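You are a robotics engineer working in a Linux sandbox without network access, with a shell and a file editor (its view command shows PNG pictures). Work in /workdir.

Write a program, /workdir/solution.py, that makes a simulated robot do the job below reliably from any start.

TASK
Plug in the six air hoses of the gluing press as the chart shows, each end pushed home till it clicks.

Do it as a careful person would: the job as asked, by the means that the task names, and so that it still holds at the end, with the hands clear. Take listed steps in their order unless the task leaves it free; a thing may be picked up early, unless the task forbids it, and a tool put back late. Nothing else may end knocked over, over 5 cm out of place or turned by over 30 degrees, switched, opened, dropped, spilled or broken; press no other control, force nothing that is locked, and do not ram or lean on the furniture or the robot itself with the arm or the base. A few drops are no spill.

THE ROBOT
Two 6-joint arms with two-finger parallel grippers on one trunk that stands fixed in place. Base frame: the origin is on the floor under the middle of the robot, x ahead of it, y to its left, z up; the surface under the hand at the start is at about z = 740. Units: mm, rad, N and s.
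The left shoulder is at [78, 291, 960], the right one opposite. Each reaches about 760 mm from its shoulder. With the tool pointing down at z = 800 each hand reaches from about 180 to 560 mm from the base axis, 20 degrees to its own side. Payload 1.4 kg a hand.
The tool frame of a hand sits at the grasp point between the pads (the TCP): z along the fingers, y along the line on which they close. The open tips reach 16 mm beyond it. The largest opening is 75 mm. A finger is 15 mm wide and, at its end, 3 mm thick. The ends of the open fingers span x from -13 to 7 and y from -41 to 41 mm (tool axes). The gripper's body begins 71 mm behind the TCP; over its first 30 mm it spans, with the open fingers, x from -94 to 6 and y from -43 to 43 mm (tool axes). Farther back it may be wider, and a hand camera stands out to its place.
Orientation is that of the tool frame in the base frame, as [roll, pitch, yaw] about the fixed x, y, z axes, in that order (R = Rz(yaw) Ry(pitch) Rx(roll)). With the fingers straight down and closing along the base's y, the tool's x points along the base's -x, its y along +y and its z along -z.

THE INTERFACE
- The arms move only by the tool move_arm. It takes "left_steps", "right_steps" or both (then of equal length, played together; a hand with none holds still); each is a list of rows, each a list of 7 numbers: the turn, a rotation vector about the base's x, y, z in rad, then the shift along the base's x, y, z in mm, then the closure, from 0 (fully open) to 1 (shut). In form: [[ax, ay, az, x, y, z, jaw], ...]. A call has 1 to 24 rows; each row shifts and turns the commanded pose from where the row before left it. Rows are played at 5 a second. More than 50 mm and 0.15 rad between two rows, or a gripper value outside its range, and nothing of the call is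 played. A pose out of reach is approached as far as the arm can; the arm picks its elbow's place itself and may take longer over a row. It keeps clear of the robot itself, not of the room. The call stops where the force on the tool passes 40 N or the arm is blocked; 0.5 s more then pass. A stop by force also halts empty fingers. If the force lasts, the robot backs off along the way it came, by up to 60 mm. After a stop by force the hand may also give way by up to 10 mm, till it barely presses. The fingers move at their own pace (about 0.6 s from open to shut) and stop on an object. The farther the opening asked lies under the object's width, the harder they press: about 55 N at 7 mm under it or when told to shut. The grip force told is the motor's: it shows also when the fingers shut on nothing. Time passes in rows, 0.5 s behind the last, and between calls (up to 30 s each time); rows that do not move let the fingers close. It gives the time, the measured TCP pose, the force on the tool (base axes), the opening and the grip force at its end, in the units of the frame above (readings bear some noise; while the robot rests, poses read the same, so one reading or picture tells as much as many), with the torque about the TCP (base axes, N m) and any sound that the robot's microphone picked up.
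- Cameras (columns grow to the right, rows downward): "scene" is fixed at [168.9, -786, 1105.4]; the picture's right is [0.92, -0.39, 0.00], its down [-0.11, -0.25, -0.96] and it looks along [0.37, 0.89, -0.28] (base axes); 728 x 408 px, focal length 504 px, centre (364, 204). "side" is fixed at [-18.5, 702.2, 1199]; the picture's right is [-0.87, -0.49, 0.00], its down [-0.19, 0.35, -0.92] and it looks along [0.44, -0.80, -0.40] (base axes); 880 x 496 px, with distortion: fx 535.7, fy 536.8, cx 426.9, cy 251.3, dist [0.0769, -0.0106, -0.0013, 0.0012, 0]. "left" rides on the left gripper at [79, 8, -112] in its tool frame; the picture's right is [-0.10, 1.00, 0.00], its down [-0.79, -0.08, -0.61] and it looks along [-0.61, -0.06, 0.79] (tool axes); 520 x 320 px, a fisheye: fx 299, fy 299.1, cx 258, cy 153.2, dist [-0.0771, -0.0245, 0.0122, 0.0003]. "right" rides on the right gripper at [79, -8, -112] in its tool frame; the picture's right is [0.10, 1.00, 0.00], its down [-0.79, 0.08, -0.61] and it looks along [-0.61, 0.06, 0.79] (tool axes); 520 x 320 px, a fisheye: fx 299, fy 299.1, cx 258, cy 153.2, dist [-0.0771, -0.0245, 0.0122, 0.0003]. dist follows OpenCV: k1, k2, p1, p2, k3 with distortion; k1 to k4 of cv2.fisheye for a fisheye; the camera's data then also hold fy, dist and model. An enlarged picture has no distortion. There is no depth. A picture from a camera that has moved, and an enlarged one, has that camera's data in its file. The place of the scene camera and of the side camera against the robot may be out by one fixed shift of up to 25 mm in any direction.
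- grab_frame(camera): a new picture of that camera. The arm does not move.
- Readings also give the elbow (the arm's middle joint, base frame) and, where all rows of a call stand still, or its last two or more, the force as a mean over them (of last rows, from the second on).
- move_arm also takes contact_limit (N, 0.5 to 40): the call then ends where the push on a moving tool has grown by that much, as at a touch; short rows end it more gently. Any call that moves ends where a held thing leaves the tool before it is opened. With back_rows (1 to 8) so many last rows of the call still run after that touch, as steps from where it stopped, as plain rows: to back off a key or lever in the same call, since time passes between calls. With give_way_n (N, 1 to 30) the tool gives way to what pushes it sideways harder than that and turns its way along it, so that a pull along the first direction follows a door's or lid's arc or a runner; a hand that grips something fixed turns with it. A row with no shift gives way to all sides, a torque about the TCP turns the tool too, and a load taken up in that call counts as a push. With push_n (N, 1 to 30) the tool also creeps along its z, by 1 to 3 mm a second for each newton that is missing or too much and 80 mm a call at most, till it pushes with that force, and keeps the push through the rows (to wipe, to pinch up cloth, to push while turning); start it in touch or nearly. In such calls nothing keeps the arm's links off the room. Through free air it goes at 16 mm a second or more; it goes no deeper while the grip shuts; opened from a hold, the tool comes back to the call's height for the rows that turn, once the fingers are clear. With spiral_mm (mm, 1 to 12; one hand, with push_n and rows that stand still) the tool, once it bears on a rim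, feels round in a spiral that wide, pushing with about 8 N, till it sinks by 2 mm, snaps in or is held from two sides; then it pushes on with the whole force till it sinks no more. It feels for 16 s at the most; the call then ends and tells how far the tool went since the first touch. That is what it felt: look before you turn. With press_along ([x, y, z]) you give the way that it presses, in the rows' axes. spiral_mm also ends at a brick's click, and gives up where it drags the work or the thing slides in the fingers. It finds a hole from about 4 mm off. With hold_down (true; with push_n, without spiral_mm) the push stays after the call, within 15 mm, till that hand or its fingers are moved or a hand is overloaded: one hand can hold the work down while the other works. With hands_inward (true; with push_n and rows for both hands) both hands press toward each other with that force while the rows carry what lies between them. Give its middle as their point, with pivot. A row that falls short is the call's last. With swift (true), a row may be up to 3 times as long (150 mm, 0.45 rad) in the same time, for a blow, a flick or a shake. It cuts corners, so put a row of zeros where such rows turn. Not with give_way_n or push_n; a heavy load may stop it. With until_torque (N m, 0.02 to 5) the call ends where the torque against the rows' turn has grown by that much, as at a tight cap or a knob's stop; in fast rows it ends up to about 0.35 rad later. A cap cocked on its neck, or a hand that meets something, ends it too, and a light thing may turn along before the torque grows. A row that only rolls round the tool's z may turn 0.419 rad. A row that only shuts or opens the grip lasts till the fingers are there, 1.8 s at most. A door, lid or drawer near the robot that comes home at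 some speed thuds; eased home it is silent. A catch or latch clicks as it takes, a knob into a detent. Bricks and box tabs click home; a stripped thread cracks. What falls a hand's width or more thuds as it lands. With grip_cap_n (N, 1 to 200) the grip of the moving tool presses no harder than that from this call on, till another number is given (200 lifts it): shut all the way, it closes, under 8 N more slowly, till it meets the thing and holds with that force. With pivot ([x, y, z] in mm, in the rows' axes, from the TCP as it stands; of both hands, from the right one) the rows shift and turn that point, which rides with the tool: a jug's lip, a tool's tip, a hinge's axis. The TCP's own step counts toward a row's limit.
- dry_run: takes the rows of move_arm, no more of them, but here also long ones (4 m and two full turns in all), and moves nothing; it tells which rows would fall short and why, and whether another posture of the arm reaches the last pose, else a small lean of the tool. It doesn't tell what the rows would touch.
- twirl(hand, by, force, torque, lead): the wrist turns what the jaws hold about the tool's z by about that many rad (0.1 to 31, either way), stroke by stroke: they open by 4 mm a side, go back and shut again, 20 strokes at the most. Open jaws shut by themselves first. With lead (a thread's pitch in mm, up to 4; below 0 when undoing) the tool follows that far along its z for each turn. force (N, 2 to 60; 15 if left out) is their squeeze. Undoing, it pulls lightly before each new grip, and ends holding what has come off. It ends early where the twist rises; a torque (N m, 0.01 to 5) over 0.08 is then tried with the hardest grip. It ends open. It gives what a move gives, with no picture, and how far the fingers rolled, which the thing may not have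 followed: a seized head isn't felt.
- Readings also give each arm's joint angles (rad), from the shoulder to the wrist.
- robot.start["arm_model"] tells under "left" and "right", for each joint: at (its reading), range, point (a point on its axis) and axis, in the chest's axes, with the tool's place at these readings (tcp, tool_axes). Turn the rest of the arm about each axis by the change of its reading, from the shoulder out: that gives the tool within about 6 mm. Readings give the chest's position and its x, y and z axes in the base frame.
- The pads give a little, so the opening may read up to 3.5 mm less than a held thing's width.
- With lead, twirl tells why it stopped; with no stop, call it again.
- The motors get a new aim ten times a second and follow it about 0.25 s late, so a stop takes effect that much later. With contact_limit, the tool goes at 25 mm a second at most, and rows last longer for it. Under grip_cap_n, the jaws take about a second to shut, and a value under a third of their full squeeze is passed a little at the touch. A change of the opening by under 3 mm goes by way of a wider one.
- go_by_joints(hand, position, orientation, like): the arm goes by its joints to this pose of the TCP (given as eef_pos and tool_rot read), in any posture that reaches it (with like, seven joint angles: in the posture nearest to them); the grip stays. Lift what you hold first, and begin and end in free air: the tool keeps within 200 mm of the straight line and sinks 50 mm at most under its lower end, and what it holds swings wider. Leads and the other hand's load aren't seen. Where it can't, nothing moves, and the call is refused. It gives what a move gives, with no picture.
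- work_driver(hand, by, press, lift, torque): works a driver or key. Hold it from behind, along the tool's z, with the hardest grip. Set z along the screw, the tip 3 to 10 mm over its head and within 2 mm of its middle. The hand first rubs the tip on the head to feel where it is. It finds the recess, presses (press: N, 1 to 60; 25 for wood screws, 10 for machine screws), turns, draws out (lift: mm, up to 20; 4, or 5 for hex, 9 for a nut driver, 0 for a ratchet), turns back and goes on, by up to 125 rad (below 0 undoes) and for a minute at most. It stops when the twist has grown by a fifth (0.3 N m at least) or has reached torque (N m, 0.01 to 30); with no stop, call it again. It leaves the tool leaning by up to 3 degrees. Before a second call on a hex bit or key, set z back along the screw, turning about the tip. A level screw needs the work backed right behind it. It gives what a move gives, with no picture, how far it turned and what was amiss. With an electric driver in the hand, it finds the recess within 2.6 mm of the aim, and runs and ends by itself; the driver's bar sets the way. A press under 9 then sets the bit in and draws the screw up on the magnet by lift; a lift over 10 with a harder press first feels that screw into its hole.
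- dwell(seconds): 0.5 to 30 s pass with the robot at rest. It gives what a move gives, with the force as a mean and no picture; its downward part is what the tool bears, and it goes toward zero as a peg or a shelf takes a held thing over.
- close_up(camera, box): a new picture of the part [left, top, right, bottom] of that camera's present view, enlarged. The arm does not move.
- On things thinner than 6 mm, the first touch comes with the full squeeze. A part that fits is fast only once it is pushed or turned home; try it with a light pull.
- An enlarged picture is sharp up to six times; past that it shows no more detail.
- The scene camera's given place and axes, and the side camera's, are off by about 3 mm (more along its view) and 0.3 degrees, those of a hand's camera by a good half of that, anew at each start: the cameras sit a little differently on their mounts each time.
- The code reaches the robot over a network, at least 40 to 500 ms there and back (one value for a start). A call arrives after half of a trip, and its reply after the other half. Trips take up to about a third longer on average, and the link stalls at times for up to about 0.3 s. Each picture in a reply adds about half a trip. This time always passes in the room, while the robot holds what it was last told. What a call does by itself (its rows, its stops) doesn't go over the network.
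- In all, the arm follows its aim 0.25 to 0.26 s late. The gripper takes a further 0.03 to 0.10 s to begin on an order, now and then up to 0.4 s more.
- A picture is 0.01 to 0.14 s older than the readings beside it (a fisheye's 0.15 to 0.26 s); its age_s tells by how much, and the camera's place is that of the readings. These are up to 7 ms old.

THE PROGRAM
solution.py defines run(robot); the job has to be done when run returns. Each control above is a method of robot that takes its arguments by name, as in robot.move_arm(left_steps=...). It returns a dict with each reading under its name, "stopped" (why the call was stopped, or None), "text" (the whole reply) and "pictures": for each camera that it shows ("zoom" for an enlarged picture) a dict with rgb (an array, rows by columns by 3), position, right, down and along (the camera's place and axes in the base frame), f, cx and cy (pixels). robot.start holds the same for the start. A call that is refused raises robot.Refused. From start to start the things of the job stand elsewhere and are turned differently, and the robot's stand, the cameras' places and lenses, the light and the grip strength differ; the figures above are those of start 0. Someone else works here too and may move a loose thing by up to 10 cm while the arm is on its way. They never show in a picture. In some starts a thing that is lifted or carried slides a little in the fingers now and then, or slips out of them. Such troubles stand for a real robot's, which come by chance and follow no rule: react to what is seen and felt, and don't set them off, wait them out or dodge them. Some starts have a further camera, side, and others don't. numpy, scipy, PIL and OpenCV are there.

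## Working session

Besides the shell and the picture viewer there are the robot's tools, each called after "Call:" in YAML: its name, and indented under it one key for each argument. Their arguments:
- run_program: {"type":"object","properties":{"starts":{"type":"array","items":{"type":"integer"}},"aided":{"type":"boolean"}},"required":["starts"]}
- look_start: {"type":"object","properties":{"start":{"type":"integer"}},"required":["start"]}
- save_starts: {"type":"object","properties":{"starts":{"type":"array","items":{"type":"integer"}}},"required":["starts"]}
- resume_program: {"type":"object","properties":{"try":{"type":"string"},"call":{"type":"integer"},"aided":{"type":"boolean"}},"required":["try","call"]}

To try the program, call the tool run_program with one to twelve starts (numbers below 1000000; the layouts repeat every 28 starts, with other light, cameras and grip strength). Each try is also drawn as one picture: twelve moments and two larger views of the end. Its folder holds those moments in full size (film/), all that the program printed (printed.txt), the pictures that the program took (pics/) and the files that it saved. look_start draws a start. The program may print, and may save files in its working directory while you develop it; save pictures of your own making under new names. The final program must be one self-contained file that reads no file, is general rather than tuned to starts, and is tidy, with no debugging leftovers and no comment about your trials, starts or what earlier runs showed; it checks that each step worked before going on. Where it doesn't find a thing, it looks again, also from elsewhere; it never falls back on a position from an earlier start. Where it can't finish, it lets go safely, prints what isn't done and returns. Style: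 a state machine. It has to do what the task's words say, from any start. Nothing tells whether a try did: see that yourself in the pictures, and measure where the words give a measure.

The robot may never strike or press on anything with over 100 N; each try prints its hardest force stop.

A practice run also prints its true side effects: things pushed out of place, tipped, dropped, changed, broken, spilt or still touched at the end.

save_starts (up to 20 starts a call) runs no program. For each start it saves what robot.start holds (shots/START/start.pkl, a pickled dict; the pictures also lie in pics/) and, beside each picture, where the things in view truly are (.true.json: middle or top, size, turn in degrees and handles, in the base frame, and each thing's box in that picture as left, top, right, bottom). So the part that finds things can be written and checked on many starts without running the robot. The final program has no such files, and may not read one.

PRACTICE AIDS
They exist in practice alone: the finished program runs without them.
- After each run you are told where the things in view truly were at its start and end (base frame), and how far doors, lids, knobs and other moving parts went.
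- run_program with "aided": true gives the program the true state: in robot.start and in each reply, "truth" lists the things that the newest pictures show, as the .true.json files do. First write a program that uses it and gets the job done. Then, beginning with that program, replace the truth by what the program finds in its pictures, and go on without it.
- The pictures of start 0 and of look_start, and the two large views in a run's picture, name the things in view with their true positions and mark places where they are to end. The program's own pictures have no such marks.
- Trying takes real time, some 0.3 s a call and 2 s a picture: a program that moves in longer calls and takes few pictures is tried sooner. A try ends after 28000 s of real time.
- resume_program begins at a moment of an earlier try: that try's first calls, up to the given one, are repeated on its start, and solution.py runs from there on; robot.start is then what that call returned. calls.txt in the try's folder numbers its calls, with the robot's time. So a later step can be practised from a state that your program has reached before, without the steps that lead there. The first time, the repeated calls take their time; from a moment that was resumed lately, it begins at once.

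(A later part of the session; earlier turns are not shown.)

View /workdir/tmp/a.png

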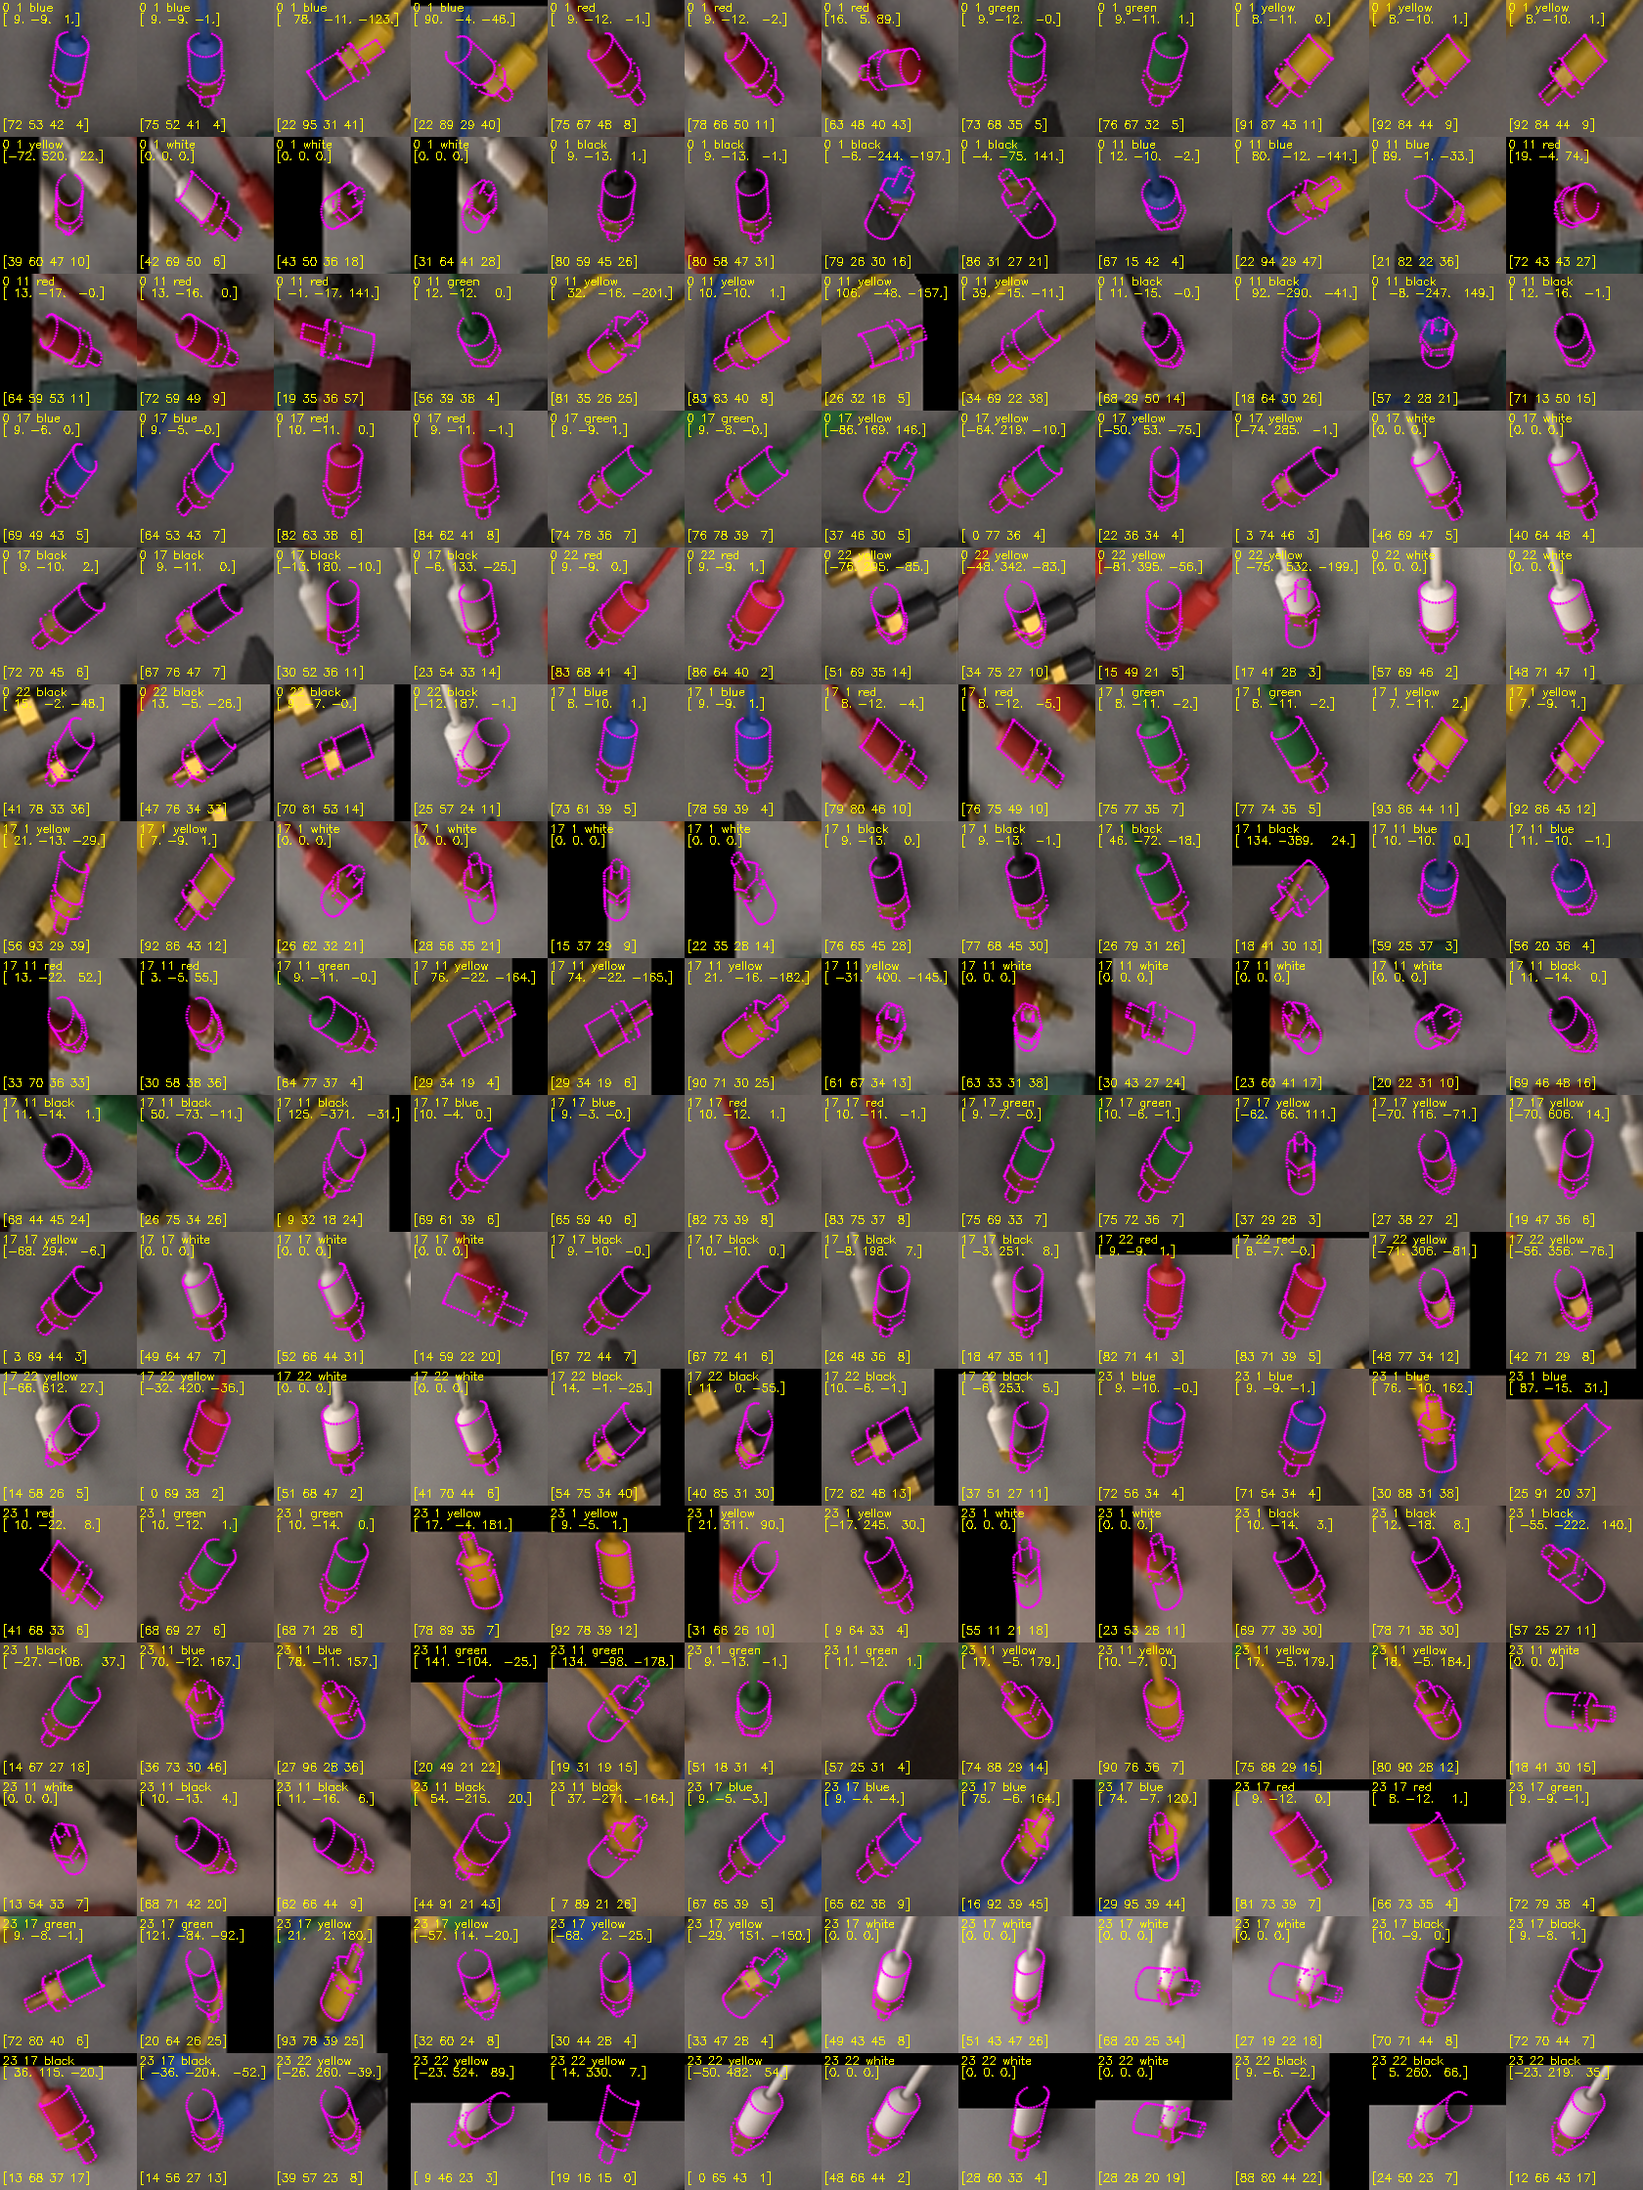

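```bash
cd /workdir && ls && cat core.py
```

```text
__pycache__
arm.py
calib1.py
calib2.py
core.py
dev.py
fitarm.py
fitarm2.py
kin.py
loc.py
mont.py
pics
plug.py
runs
shots
solution.py
start0
t_col.py
t_loc.py
t_plug.py
tmp
viz.py
import cv2
import numpy as np
from scipy.optimize import least_squares
from scipy.spatial.transform import Rotation

# The press in its own frame: x = 0 on the port face, y to the left, z = 0 on the bench.
BENCH_Z = 740.0
PORT_Z = 30.0
PORTS = {"left clamp open": 295.0, "left clamp shut": 255.0, "regulator out": 172.0,
         "valve 1": 95.0, "valve 2": 57.0, "valve 3": 19.0,
         "valve 4": -19.0, "valve 5": -57.0, "valve 6": -95.0,
         "vacuum in": -172.0, "right clamp open": -255.0, "right clamp shut": -295.0}
PORT_Y = np.array(list(PORTS.values()))
LABELS = ([(y, 48.0, 15.1, 5.6) for y in PORT_Y]
          + [(y, 65.0, half, 6.1) for y, half in ((275, 42.1), (172, 28.1), (0, 114.1), (-172, 28.1), (-275, 42.1))])
X, Y, Z = np.eye(3)


def turn(vector):
    return Rotation.from_rotvec(vector).as_matrix()


def turn_of(matrix):
    return Rotation.from_matrix(matrix).as_rotvec()


def pose(rotation=np.eye(3), position=np.zeros(3)):
    out = np.eye(4)
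    out[:3, :3], out[:3, 3] = rotation, position
    return out


def apply(frame, points):
    return np.asarray(points, float) @ frame[:3, :3].T + frame[:3, 3]


def nudge(frame, step):
    """Turns a frame about its own origin and shifts it, both in the outer axes."""
    return pose(turn(step[:3]) @ frame[:3, :3], frame[:3, 3] + step[3:])


def step_to(frame, goal):
    return np.r_[turn_of(goal[:3, :3] @ frame[:3, :3].T), goal[:3, 3] - frame[:3, 3]]


def unit(vector):
    return vector / np.maximum(np.linalg.norm(vector, axis=-1, keepdims=True), 1e-9)


def tool_axes(heading, lean):
    """The tool facing `heading`, its fingers leaning forward from straight down by `lean`."""
    return turn(heading * Z) @ turn(-lean * Y) @ np.diag([-1.0, 1.0, -1.0])


inv = np.linalg.inv


class Picture:
    """A camera picture with its lens; `frame` is the camera's pose in the press frame."""

    def __init__(self, data):
        self.rgb = np.asarray(data["rgb"]).astype(np.float32)
        self.focal = np.array([data["f"], data.get("fy", data["f"])], float)
        self.centre = np.array([data["cx"], data["cy"]], float)
        self.fisheye = np.array(data["dist"], float) if data.get("model") == "fisheye" else None
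        u, _, vt = np.linalg.svd(np.array([data["right"], data["down"], data["along"]], float).T)
        self.told = pose(u @ vt, data["position"])
        self.frame = self.told

    def pixels(self, points, frame=None):
        frame = self.frame if frame is None else frame
        v = (np.asarray(points, float) - frame[:3, 3]) @ frame[:3, :3]
        if self.fisheye is None:
            return v[..., :2] / np.maximum(v[..., 2:], 1e-3) * self.focal + self.centre
        r = np.maximum(np.hypot(v[..., 0], v[..., 1]), 1e-9)
        angle = np.arctan2(r, v[..., 2])
        bent = angle * np.polyval(np.r_[self.fisheye[::-1], 1.0], np.minimum(angle, 1.2) ** 2)
        return v[..., :2] * (bent / r)[..., None] * self.focal + self.centre

    def inside(self, uv, margin=2):
        height, width = self.rgb.shape[:2]
        return ((uv >= margin) & (uv <= [width - 1 - margin, height - 1 - margin])).all(-1)

    def sample(self, layer, points, frame=None):
        """Values of an image layer at a 2-D array of 3-D points."""
        return cv2.remap(layer, self.pixels(points, frame).astype(np.float32), None, cv2.INTER_LINEAR)


class Chain:
    """The joints of one arm."""
    USED = [0, 1, 3, 4, 5, 6]

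    def __init__(self, model, chest):
        self.rest = np.array(model["at"], float)[self.USED]
        self.limits = np.array(model["range"], float)[self.USED]
        self.points = np.array(model["point"], float)[self.USED] + chest
        self.axes = unit(np.array(model["axis"], float)[self.USED])
        u, _, vt = np.linalg.svd(np.array(model["tool_axes"], float).T)
        self.tool = pose(u @ vt, np.array(model["tcp"], float) + chest)

    def forward(self, angles):
        """The tool's pose, and how it turns and shifts with each joint."""
        frame, axes, points = np.eye(4), [], []
        for rotation, axis, point in zip(turn(self.axes * (angles - self.rest)[:, None]), self.axes, self.points):
            axes.append(frame[:3, :3] @ axis)
            points.append(apply(frame, point))
            frame = frame @ pose(rotation, point - rotation @ point)
        frame = frame @ self.tool
        return frame, np.c_[axes, np.cross(axes, frame[:3, 3] - points)].T

    def solve(self, goal, angles):
        """Joint angles for a pose, and whether they reach it with room to spare."""
        weight = np.array([1, 1, 1, 1 / 300, 1 / 300, 1 / 300])
        low, high = self.limits[:, 0] + [.05, .05, .3, .05, .05, .05], self.limits[:, 1] - .05
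        for _ in range(40):
            frame, jacobian = self.forward(angles)
            miss, jacobian = step_to(frame, goal) * weight, jacobian * weight[:, None]
            if np.linalg.norm(miss) < 1e-3:
                return angles, True
            step = jacobian.T @ np.linalg.solve(jacobian @ jacobian.T + 1e-3 * np.eye(6), miss)
            angles = np.clip(angles + step * min(1, 0.4 / np.abs(step).max()), low, high)
        return angles, False


def label_edges():
    """Points along the labels' borders, with outward normals."""
    points, normals = [], []
    for y, z, half_width, half_height in LABELS:
        for side in (1, -1):
            for t in np.arange(3 - half_width, half_width - 2.5, 3.0):
                points.append((0, y + t, z + side * half_height))
                normals.append(side * Z)
            for t in (-3, 0, 3):
                points.append((0, y + side * half_width, z + t))
                normals.append(side * Y)
    return np.array(points), np.array(normals)


EDGE_POINTS, EDGE_NORMALS = label_edges()


def port_marks(picture):
    """Places on the port face that look like a port with its label, and how strongly."""
    ys, zs = np.arange(-380.0, 381), np.arange(-30.0, 111)
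    face = picture.sample(picture.rgb, np.stack(np.broadcast_arrays(0.0, ys, zs[:, None]), -1))
    blue = np.clip((face[..., 2] - face[..., :2].max(2)) / (face.mean(2) + 10), -0.1, 0.5)
    pale = np.log(cv2.morphologyEx(face.min(2), cv2.MORPH_CLOSE, np.ones((4, 4))) + 25)
    dz, dy = np.mgrid[-28:29, -20:21]

    def contrast(layer, inner, *outer):
        def mean(mask):
            return cv2.filter2D(layer, -1, (mask / mask.sum()).astype(np.float32))
        return np.min([mean(inner) - mean(mask) for mask in outer], axis=0)

    radius = np.hypot(dy, dz)
    ring = contrast(blue, np.abs(radius - 8.7) < 1.3, radius < 5.5, np.abs(radius - 13) < 1.3)
    across, up = np.abs(dy), np.abs(dz - 18)
    label = contrast(pale, (across <= 14) & (up <= 4), (across <= 13) & (dz >= 25) & (dz <= 27),
                     (across <= 13) & (dz >= 9) & (dz <= 11), (np.abs(dy - 18) <= 1) & (up <= 4),
                     (np.abs(dy + 18) <= 1) & (up <= 4))
    score = np.clip(ring / 0.15, 0, 1.5) + np.clip(label / 0.2, 0, 1.5)
    score = cv2.GaussianBlur(score + 0.2 * (ring + label), None, 1.0)
    rows, columns = np.nonzero((score == cv2.dilate(score, np.ones((15, 15)))) & (score > 0.45))
    order = np.argsort(-score[rows, columns])[:20]
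    rows, columns = rows[order], columns[order]
    return np.c_[np.zeros(len(rows)), ys[columns], zs[rows]], score[rows, columns]


def match_ports(picture, spread):
    """The camera pose that puts the most marks on ports, near the expected pose."""
    marks, strength = port_marks(picture)
    ports = np.c_[np.zeros(12), PORT_Y, np.full(12, PORT_Z)]
    seen, expected = picture.pixels(marks), picture.pixels(ports)
    slope = np.stack([(picture.pixels(ports, nudge(picture.frame, step)) - expected) / step.sum()
                      for step in np.diag([1e-3] * 3 + [0.1] * 3)], -1)
    noise = 1.2 * np.linalg.norm(picture.pixels(ports + Z) - expected, axis=1) + 0.7
    best = (0.0, [])
    for first in np.ndindex(min(len(marks), 8), 12):
        step, cover, pairs, total = np.zeros(6), spread, [], 0.0
        free = np.ones((len(marks), 12), bool) & picture.inside(expected, -40)
        while True:
            miss = seen[:, None] - expected - slope @ step
            width = slope @ cover @ slope.transpose(0, 2, 1) + noise[:, None, None] ** 2 * np.eye(2)
            distance = np.where(free, np.einsum("mpi,pij,mpj->mp", miss, inv(width), miss), np.inf)
            mark, port = np.unravel_index((distance - 4 * strength[:, None]).argmin(), free.shape) if pairs else first
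            if distance[mark, port] > 12:
                break
            gain = cover @ slope[port].T @ inv(width[port])
            step, cover = step + gain @ miss[mark, port], cover - gain @ slope[port] @ cover
            total += 1 + strength[mark] - distance[mark, port] / 10
            pairs.append((mark, port))
            free[mark], free[:, port] = False, False
        if total > best[0]:
            best = (total, pairs)
    if not best[1]:
        return picture.frame, 0
    mark, port = np.array(best[1]).T
    prior = np.linalg.cholesky(inv(spread)).T
    fit = least_squares(lambda s: np.r_[((picture.pixels(ports[port], nudge(picture.frame, s)) - seen[mark])
                                         / noise[port, None]).ravel(), prior @ s],
                        np.zeros(6), x_scale=[.01] * 3 + [1] * 3, loss="soft_l1")
    return nudge(picture.frame, fit.x), len(mark)


def find_label_edges(picture, frame, reach):
    """For the label border points that show: the point, its pixel, and the border's normal there."""
    along = np.cross(X, EDGE_NORMALS)
    offsets = np.arange(-reach - 1, reach + 1.01, 0.25)
    line = EDGE_POINTS[:, None] + offsets[:, None] * EDGE_NORMALS[:, None]
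    pale = picture.rgb.min(2)
    profile = np.mean([picture.sample(pale, line + t * along[:, None], frame) for t in (-1, 0, 1)], axis=0)
    drop = profile[:, :-4] - profile[:, 4:]
    k, i = np.clip(drop.argmax(1), 1, drop.shape[1] - 2), np.arange(len(drop))
    before, peak, after = drop[i, k - 1], drop[i, k], drop[i, k + 1]
    shift = offsets[k + 2] + 0.125 * (before - after) / np.minimum(before - 2 * peak + after, -1e-3)
    found = EDGE_POINTS + shift[:, None] * EDGE_NORMALS
    pixel = picture.pixels(found, frame)
    tangent = unit(picture.pixels(found + along, frame) - pixel)
    normal = np.c_[tangent[:, 1], -tangent[:, 0]]
    scale = np.abs(((picture.pixels(found + EDGE_NORMALS, frame) - pixel) * normal).sum(1))
    good = ((peak >= np.maximum(before, after)) & (peak > 0.07 * profile[i, k]) & (profile[i, k] > 55)
            & (profile.min(1) > 10) & (scale > 0.6) & picture.inside(pixel, 4))
    return EDGE_POINTS[good], pixel[good], normal[good], 0.3 + 0.1 * scale[good]


def sight_press(picture, spread):
    """The camera's pose from the press's labels: (step from the expected pose, its covariance), or None."""
    prior = np.linalg.cholesky(inv(spread)).T
    frame, matched = match_ports(picture, spread)
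    if not matched:
        return None
    step = step_to(picture.frame, frame)
    for reach in (2.5, 1.5, 1.0):
        points, pixel, normal, noise = find_label_edges(picture, nudge(picture.frame, step), reach)
        if len(points) < 25:
            return None

        def misses(s):
            return ((picture.pixels(points, nudge(picture.frame, s)) - pixel) * normal).sum(1) / noise

        fit = least_squares(lambda s: np.r_[misses(s), 3 * prior @ s], step, x_scale=[.01] * 3 + [1] * 3, loss="cauchy")
        step = fit.x
    close = np.abs(misses(step)) < 1.2
    picture.support = int(close.sum()), matched
    if close.sum() < 25 or close.mean() < 0.55:
        return None
    slope = np.stack([(misses(step + d) - misses(step)) / d.sum() for d in np.diag([1e-4] * 3 + [0.01] * 3)], -1)[close]
    return step, inv(slope.T @ slope / 9 + 1e-3 * inv(spread))
```

```bash
cd /workdir && cat arm.py && cat plug.py && cat solution.py
```

```text
from core import *
import pickle
np.set_printoptions(precision=2,suppress=True,linewidth=200)
LOG=open('log.txt','w')
def note(*a): print(*a,file=LOG,flush=True)
def deg(s): return np.r_[np.degrees(s[:3]),s[3:]]
SHOTS=[]

class Survey:
    """A Kalman filter for the press's place and for the errors of the arms' joint readings."""
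    SLOTS = {"left": slice(3, 9), "right": slice(9, 15)}
    WOBBLE = np.diag([.005, .007, .005, 1.2, 1.2, 1.2]) ** 2

    def __init__(self):
        droop = [0, .003, .006, .024, 0, 0]
        self.mean = np.r_[525.0, 0.0, 0.0, droop, droop]
        self.cover = np.diag(np.r_[20, 22, .03, 2 * [.015, .01, .012, .025, .03, .045]]) ** 2

    def press(self, mean=None):
        mean = self.mean if mean is None else mean
        return pose(turn(mean[2] * Z), [mean[0], mean[1], BENCH_Z])

    def tool(self, hand, angles, mean=None):
        mean = self.mean if mean is None else mean
        return inv(self.press(mean)) @ hand.chain.forward(angles + mean[self.SLOTS[hand.name]])[0]

    def locate(self, hand, picture):
        """Gives the picture its true camera pose, and learns from it."""
        def camera(mean):
            return self.tool(hand, hand.angles, mean) @ hand.slack @ hand.mount

        picture.frame = camera(self.mean)
        slope = np.stack([step_to(picture.frame, camera(self.mean + d)) / 1e-4 for d in 1e-4 * np.eye(15)], -1)
        spread = slope @ self.cover @ slope.T + self.WOBBLE
        sighting = sight_press(picture, 2 * spread)
        if sighting is None:
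            return False
        step, noise = sighting
        about_ports = np.r_[Y, np.cross(Y, picture.frame[:3, 3] - [0, 0, 50])]
        weight = inv(spread + noise + 0.015 ** 2 * np.outer(about_ports, about_ports))
        gain = self.cover @ slope.T @ weight
        self.mean, self.cover = self.mean + gain @ step, self.cover - gain @ slope @ self.cover
        picture.frame = nudge(picture.frame, spread @ weight @ step)
        note(' sight',hand.name,deg(step),deg(spread@weight@step),picture.support)
        return True


class Hand:
    def __init__(self, robot, name, survey):
        self.robot, self.name, self.survey = robot, name, survey
        start = robot.start
        self.chain = Chain(start["arm_model"][name], np.array(start["chest position"], float))
        self.jaw, self.offset = 0.0, np.eye(4)
        self.take(start)
        self.mount = inv(self.told) @ Picture(start["pictures"][name]).told
        self.lens = Picture(start["pictures"][name])

    def take(self, reply):
        name = self.name
        self.reply = reply
        self.told = pose(Rotation.from_euler("xyz", reply[name + "_tool_rot"]).as_matrix(), reply[name + "_eef_pos"])
        self.angles = np.array(reply[name + "_joint angles"], float)[Chain.USED]
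        self.slack = inv(self.chain.forward(self.angles)[0]) @ self.told
        self.gap = reply[name + "_finger_gap"]
        self.force = np.array(reply[name + "_wrist_force"], float)

    @property
    def tool(self):
        return self.survey.tool(self, self.angles) @ self.slack @ self.offset

    def reading_for(self, goal):
        errors = self.survey.mean[Survey.SLOTS[self.name]]
        goal = self.survey.press() @ goal @ inv(self.slack @ self.offset)
        angles, _ = self.chain.solve(goal, self.angles + errors)
        return self.chain.forward(angles - errors)[0] @ inv(self.chain.forward(angles)[0]) @ goal @ self.slack

    def rows(self, rows, **options):
        for first in range(0, len(rows), 24):
            part = [[float(v) for v in row] for row in rows[first:first + 24]]
            before=self.tool
            self.take(self.robot.move_arm(**{self.name + "_steps": part}, **options))
            r=self.reply
            note('move',self.name,r['time_s'],len(part),'asked',deg(np.sum(part,0)[:6]),'went',deg(step_to(before,self.tool)),'at',self.tool[:3,3],'F',self.force,'gap',self.gap,r[self.name+'_grasp_force'],r['stopped'],[l for l in r['text'].split('\n') if not l.startswith(('left_','right_','chest','time_s','left joints','right joints'))],options)
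            if self.reply["stopped"]:
                break
        return self.reply

    def go(self, *goals, pace=35.0, **options):
        rows, at = [], self.told
        for goal in map(self.reading_for, goals):
            step, at = step_to(at, goal), goal
            count = int(max(np.linalg.norm(step[:3]) / 0.13, np.linalg.norm(step[3:]) / pace)) + 1
            rows += [np.r_[step / count, self.jaw]] * count
        return self.rows(rows, **options)

    def shift(self, vector, count=1, still=0, **options):
        step = np.r_[0, 0, 0, self.survey.press()[:3, :3] @ vector / count, self.jaw]
        return self.rows([step] * count + [np.r_[np.zeros(6), self.jaw]] * still, **options)

    def grip(self, gap, **options):
        self.jaw = float(np.clip(1 - gap / 75, 0, 1))
        return self.rows([np.r_[np.zeros(6), self.jaw]], **options)

    def look(self, tag=''):
        data=self.robot.grab_frame(camera=self.name)
        picture = Picture(data["pictures"][self.name])
        picture.sighted = self.survey.locate(self, picture)
        if picture.sighted:
            self.offset = inv(self.survey.tool(self, self.angles) @ self.slack) @ picture.frame @ inv(self.mount)
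        picture.frame = self.tool @ self.mount
        self.truth=data.get('truth')
        SHOTS.append(dict(tag=tag,hand=self.name,pic=data['pictures'][self.name],frame=picture.frame,tool=self.tool,gap=self.gap,truth=self.truth,press=self.survey.press(),sighted=picture.sighted))
        return picture

    def zoom(self, point, half, tag=''):
        centre = self.lens.pixels(point, self.tool @ self.mount)
        centre = np.clip(centre, half, np.array(self.lens.rgb.shape[1::-1]) - half)
        data=self.robot.close_up(camera=self.name, box=[int(v) for v in np.r_[centre - half, centre + half]])
        picture = Picture(data["pictures"]["zoom"])
        picture.frame = self.tool @ self.mount
        self.truth=data.get('truth')
        SHOTS.append(dict(tag=tag,hand=self.name,pic=data['pictures']['zoom'],frame=picture.frame,tool=self.tool,gap=self.gap,truth=self.truth,press=self.survey.press()))
        return picture
def save(): pickle.dump(SHOTS,open('shots.pkl','wb'))
def scene(robot,survey,P,half=40,cam='scene'):
    p=Picture(robot.start['pictures'][cam]); u,v=p.pixels(apply(survey.press(),P)); H,W=p.rgb.shape[:2]; hv=half*H/W
    u=np.clip(u,half,W-half); v=np.clip(v,hv,H-hv)
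    robot.close_up(camera=cam,box=[int(u-half),int(v-hv),int(u+half),int(v+hv)])
def true_plugs(truth,survey,colour):
    out=[]
    for t in truth:
        if t['name']==colour+' hose plug':
            h=np.radians(t['yaw']+90)-survey.mean[2]
            out.append((apply(inv(survey.press()),t['centre']),h,t['tilt']))
    return out
from core import *

# A plug in its own frame: x along it, 0 at the nut's front. Sections from the hose to the stem's tip.
STEM, NUT, SLEEVE, CONE = 12.0, -8.0, -25.0, -29.0
RADIUS, STEM_RADIUS, NECK_RADIUS, HOSE_RADIUS = 7.0, 3.0, 3.3, 2.3
COLOURS = ("blue", "red", "green", "yellow", "white", "black")


def ramp(value, low, high):
    return np.clip((value - low) / (high - low), 0, 1)


def bench_colour(picture):
    """The bench's colour in a picture: the white balance and the exposure."""
    grid = np.stack(np.broadcast_arrays(np.arange(-260.0, -15, 6), np.arange(-420.0, 421, 6)[:, None], 0.0), -1)
    seen = picture.sample(picture.rgb, grid)[picture.inside(picture.pixels(grid), 6)]
    seen = seen[seen.mean(1) > 0.7 * np.percentile(seen.mean(1), 75)]
    return np.median(seen, axis=0)


def colour_layers(rgb, bench):
    """For each hose colour and for brass, how well each pixel fits it (0 to 1)."""
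    red, green, blue = np.moveaxis(np.log(rgb / bench + 0.08), -1, 0)
    low, high = np.minimum(np.minimum(red, green), blue), np.maximum(np.maximum(red, green), blue)
    grey = ramp(high - low, 0.45, 0.25)
    golden = ramp(np.minimum(green - blue, 1.6 * (green - blue) - (red - green)), 0.15, 0.5) * ramp(red - green, -0.15, 0.0)
    layers = {"blue": ramp(np.minimum(blue - red - 0.2, 2 * (blue - green)), 0.15, 0.55),
              "red": ramp(red - green - 1.2 * np.abs(green - blue), 0.15, 0.5),
              "green": ramp(np.minimum(green - red, 1.5 * (green - blue)), 0.15, 0.5),
              "yellow": golden, "brass": golden,
              "white": ramp(low, 0.17, 0.42) * grey,
              "black": ramp(high, -0.3, -0.65) * grey}
    return {name: layer.astype(np.float32) for name, layer in layers.items()}


def in_plug(points):
    """Whether points of the plug's frame lie inside it or the start of its hose."""
    x, y, z = np.moveaxis(points, -1, 0)
    round_part = np.interp(x, [CONE - 8, CONE - .01, CONE, SLEEVE, 0, .01, STEM],
                           [HOSE_RADIUS, HOSE_RADIUS, NECK_RADIUS, RADIUS, RADIUS, STEM_RADIUS, STEM_RADIUS], 0, 0)
    flats = np.maximum(np.abs(z), 0.5 * np.abs(z) + 0.866 * np.abs(y))
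    return np.where((x > NUT) & (x < 0), flats < RADIUS - 0.1, np.hypot(y, z) < round_part - 0.1)


def plug_outline(eye):
    """What shows of a plug from `eye` (in its frame): edge points, their directions, and surface and halo points."""
    def ring(x, radius, angles):
        return np.stack(np.broadcast_arrays(x, radius * np.cos(angles), radius * np.sin(angles)), -1).reshape(-1, 3)

    def shows(points, start=0.25):
        steps = np.arange(start, 45, 0.5)[:, None, None]
        return ~in_plug(points + steps * unit(eye - points)).any(0)

    edges, ways = [], []
    around = np.linspace(0, 2 * np.pi, 36, endpoint=False)
    for x, radius, angles in ((SLEEVE, RADIUS, around), (NUT, RADIUS, around), (STEM, STEM_RADIUS, around[::3])):
        edges.append(ring(x, radius, angles))
        ways.append(ring(0, 1, angles + np.pi / 2))
    facing = np.arctan2(eye[2], eye[1])
    for radius, xs in ((RADIUS, np.arange(SLEEVE + 1, NUT, 1.5)), (STEM_RADIUS, np.arange(1, STEM, 1.5))):
        limb = np.arccos(min(radius / np.hypot(eye[1], eye[2]), 1))
        edges.append(ring(xs[:, None], radius, facing + np.array([limb, -limb])))
        ways.append(np.tile(X, (len(edges[-1]), 1)))
    corners = ring(0, RADIUS / 0.866, np.arange(7) * np.pi / 3)
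    for a, b in zip(corners[:-1], corners[1:]):
        edges.append(a + np.linspace(0.1, 0.9, 6)[:, None] * (b - a))
        ways.append(np.tile(unit(b - a), (6, 1)))
        edges.append(a + np.linspace(NUT + 1, -1, 3)[:, None] * X)
        ways.append(np.tile(X, (3, 1)))
    edges, ways = np.concatenate(edges), np.concatenate(ways)
    sleeve = np.r_[ring(np.arange(SLEEVE + 1, NUT, 2.0)[:, None], RADIUS, around[::2]),
                   ring(CONE + 1.5, 4.8, around[::2]), ring(CONE + 3, 6.2, around[::2])]
    flats = np.concatenate([corners[:-1] + t * np.diff(corners, axis=0) for t in (0.25, 0.5, 0.75)])
    brass = np.r_[(flats + np.arange(NUT + 1, 0, 1.5)[:, None, None] * X).reshape(-1, 3),
                  ring(np.arange(2, STEM, 2.0)[:, None], STEM_RADIUS, around[::4])]
    halo = np.r_[ring(np.arange(SLEEVE - 1, 2, 3.0)[:, None], RADIUS + 2.5, around[::2]),
                 ring(np.arange(4, STEM + 3, 2.0)[:, None], STEM_RADIUS + 2.5, around[::3]),
                 ring(np.arange(STEM + 3, STEM + 9, 1.5)[:, None], 0.5, around[::9]), ring(CONE - 3, 6.0, around[::2])]
    visible = shows(edges)
    return (edges[visible], ways[visible], sleeve[shows(sleeve)], brass[shows(brass)], halo[shows(halo, -45)])


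def fit_plug(picture, layers, colour, frame, spread, rounds=(1.2, 0.8, 0.8, 0.5, 0.5, 0.35, 0.35)):
    """Fits the plug's model to a picture, near `frame`. `spread` is the expected error of turn and shift
    in the plug's axes. Returns the frame and how well the sleeve, the brass and the outline fit."""
    random = np.random.default_rng(0)
    centre = picture.pixels(frame[:3, 3])
    scale = picture.focal[0] / np.linalg.norm(frame[:3, 3] - picture.frame[:3, 3])
    corner = np.maximum(centre - 55 * scale, 0).astype(int)
    window = np.s_[corner[1]:int(centre[1] + 55 * scale), corner[0]:int(centre[0] + 55 * scale)]
    shade = np.log(picture.rgb[window] + 20)
    paint = np.dstack([layers[colour][window], layers["brass"][window]])
    spread = np.asarray(spread, float)
    mean, root = np.zeros(6), np.eye(6)
    middle = pose(position=-14 * X)

    def frames_of(draws):
        steps = draws * spread
        frames = np.tile(np.eye(4), (len(steps), 1, 1))
        frames[:, :3, :3], frames[:, :3, 3] = turn(steps[:, :3]), steps[:, 3:]
        return frame @ middle @ frames @ inv(middle)

    for blur in rounds:
        best = frames_of(mean[None])[0]
        edges, ways, sleeve, brass, halo = plug_outline(apply(inv(best), picture.frame[:3, 3]))
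        sigma = max(blur * scale, 0.6)
        soft, soft_paint = cv2.GaussianBlur(shade, None, sigma), cv2.GaussianBlur(paint, None, sigma)
        dx, dy = (cv2.Sobel(soft, -1, *order, scale=sigma / 8) for order in ((1, 0), (0, 1)))
        tensor = np.dstack([(dx * dx).sum(2), (dx * dy).sum(2), (dy * dy).sum(2)])
        way = picture.pixels(apply(best, edges + ways)) - picture.pixels(apply(best, edges))
        length = np.linalg.norm(way, axis=1)
        a, b = unit(way).T
        draws = mean + np.r_[np.zeros((1, 6)), random.standard_normal((300, 6))] @ root.T
        frames = frames_of(draws)

        def read(layer, points):
            placed = points @ frames[:, :3, :3].transpose(0, 2, 1) + frames[:, None, :3, 3]
            return cv2.remap(layer, (picture.pixels(placed) - corner).astype(np.float32), None, cv2.INTER_LINEAR)

        across = np.sqrt(np.maximum((read(tensor, edges) * np.c_[b * b, -2 * a * b, a * a]).sum(2), 0))
        outline = (across / (across + 0.15)) @ length / length.sum()
        on_sleeve, on_brass = read(soft_paint, sleeve)[..., 0].mean(1), read(soft_paint, brass)[..., 1].mean(1)
        beside = read(soft_paint, halo).max(2).mean(1)
        score = 2 * outline + 0.5 * (on_sleeve + on_brass - beside) - 0.004 * (draws ** 2).sum(1)
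        elite = draws[np.argsort(-score)[:24]]
        mean, root = elite[:12].mean(0), np.linalg.cholesky(1.5 * np.cov(elite.T) + 1e-4 * np.eye(6))
    top = score.argmax()
    return frames_of(mean[None])[0], np.array([on_sleeve[top], on_brass[top], outline[top], beside[top]])


def lying(x, y, heading):
    return pose(turn(heading * Z), [x, y, RADIUS])


def find_plugs(picture, layers, colour):
    """The plugs of one colour that lie on the bench, best first, as (frame, fit)."""
    xs, ys = np.arange(-340.0, 1, 1.5), np.arange(-500.0, 501, 1.5)
    grid = np.stack(np.broadcast_arrays(xs, ys[:, None], 12.0), -1)
    paint, brass = (picture.sample(layers[name], grid) for name in (colour, "brass"))
    dy, dx = np.mgrid[-16:17, -16:17] * 1.5
    headings = np.linspace(-np.pi, np.pi, 24, endpoint=False)
    scores = []
    for heading in headings:
        along = dx * np.cos(heading) + dy * np.sin(heading) - 10
        aside = np.abs(dy * np.cos(heading) - dx * np.sin(heading))

        def mean(layer, mask):
            return cv2.filter2D(layer, -1, (mask / mask.sum()).astype(np.float32))

        scores.append(np.minimum(mean(paint, (along > SLEEVE + 1) & (along < NUT - 1) & (aside < 4.5)),
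                                 mean(brass, (along > NUT + 1) & (along < -1) & (aside < 4.5)))
                      + 0.2 * mean(brass, (along > 0) & (along < 8) & (aside < 2))
                      - 0.3 * mean(np.maximum(paint, brass), (along > SLEEVE) & (along < 8) & (np.abs(aside - 12) < 2)))
    best = np.max(scores, axis=0)
    rows, columns = np.nonzero((best == cv2.dilate(best, np.ones((11, 11)))) & (best > 0.4))
    found = []
    for k in np.argsort(-best[rows, columns])[:4]:
        row, column = rows[k], columns[k]
        heading = headings[np.argmax([score[row, column] for score in scores])]
        fits = []
        for flip in (0, np.pi) if colour == "yellow" else (0,):
            frame = lying(xs[column], ys[row], heading) @ pose(position=-4 * X) @ pose(turn(flip * Z)) @ pose(position=14 * X)
            fits.append(fit_plug(picture, layers, colour, frame, [0, 0, 0.25, 3.5, 2.5, 0]))
        found.append(max(fits, key=lambda fit: fit[1] @ [.5, .5, 2, -.5]))
    return found
import sys; sys.path.insert(0,'/workdir')
from arm import *
def run(robot):
    sv=Survey(); L=Hand(robot,'left',sv); R=Hand(robot,'right',sv)
    R.go(pose(tool_axes(0,.3),[-250,-400,230]))
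    for H,sg,ys in ((L,1,(295,255,172,57)),(R,-1,(-172,))):
        lean=np.radians(25)
        for P,le in (([-150,100*sg,130],.3),([-60,60*sg,70],lean),([-100,220*sg,70],lean)):
            H.go(pose(tool_axes(0,le),P)); H.look()
        H.jaw=1-13/75
        for y in ys:
            for le in (30,37,44):
                A=tool_axes(0,np.radians(le))
                H.go(pose(A,[-45,y,39])); H.look(); H.go(pose(A,[-40,y,39]))
                H.shift(32*X,16,contact_limit=6)
                f=H.force; H.look('touch')
                note('RESULT',y,le,H.tool[:3,3],f)
                if y in(255,172,57) and le==37: scene(robot,sv,[0,y,70],110)
                H.shift(-30*X)
        H.go(pose(tool_axes(0,.3),[-250,400*sg,230]))
    save()
```

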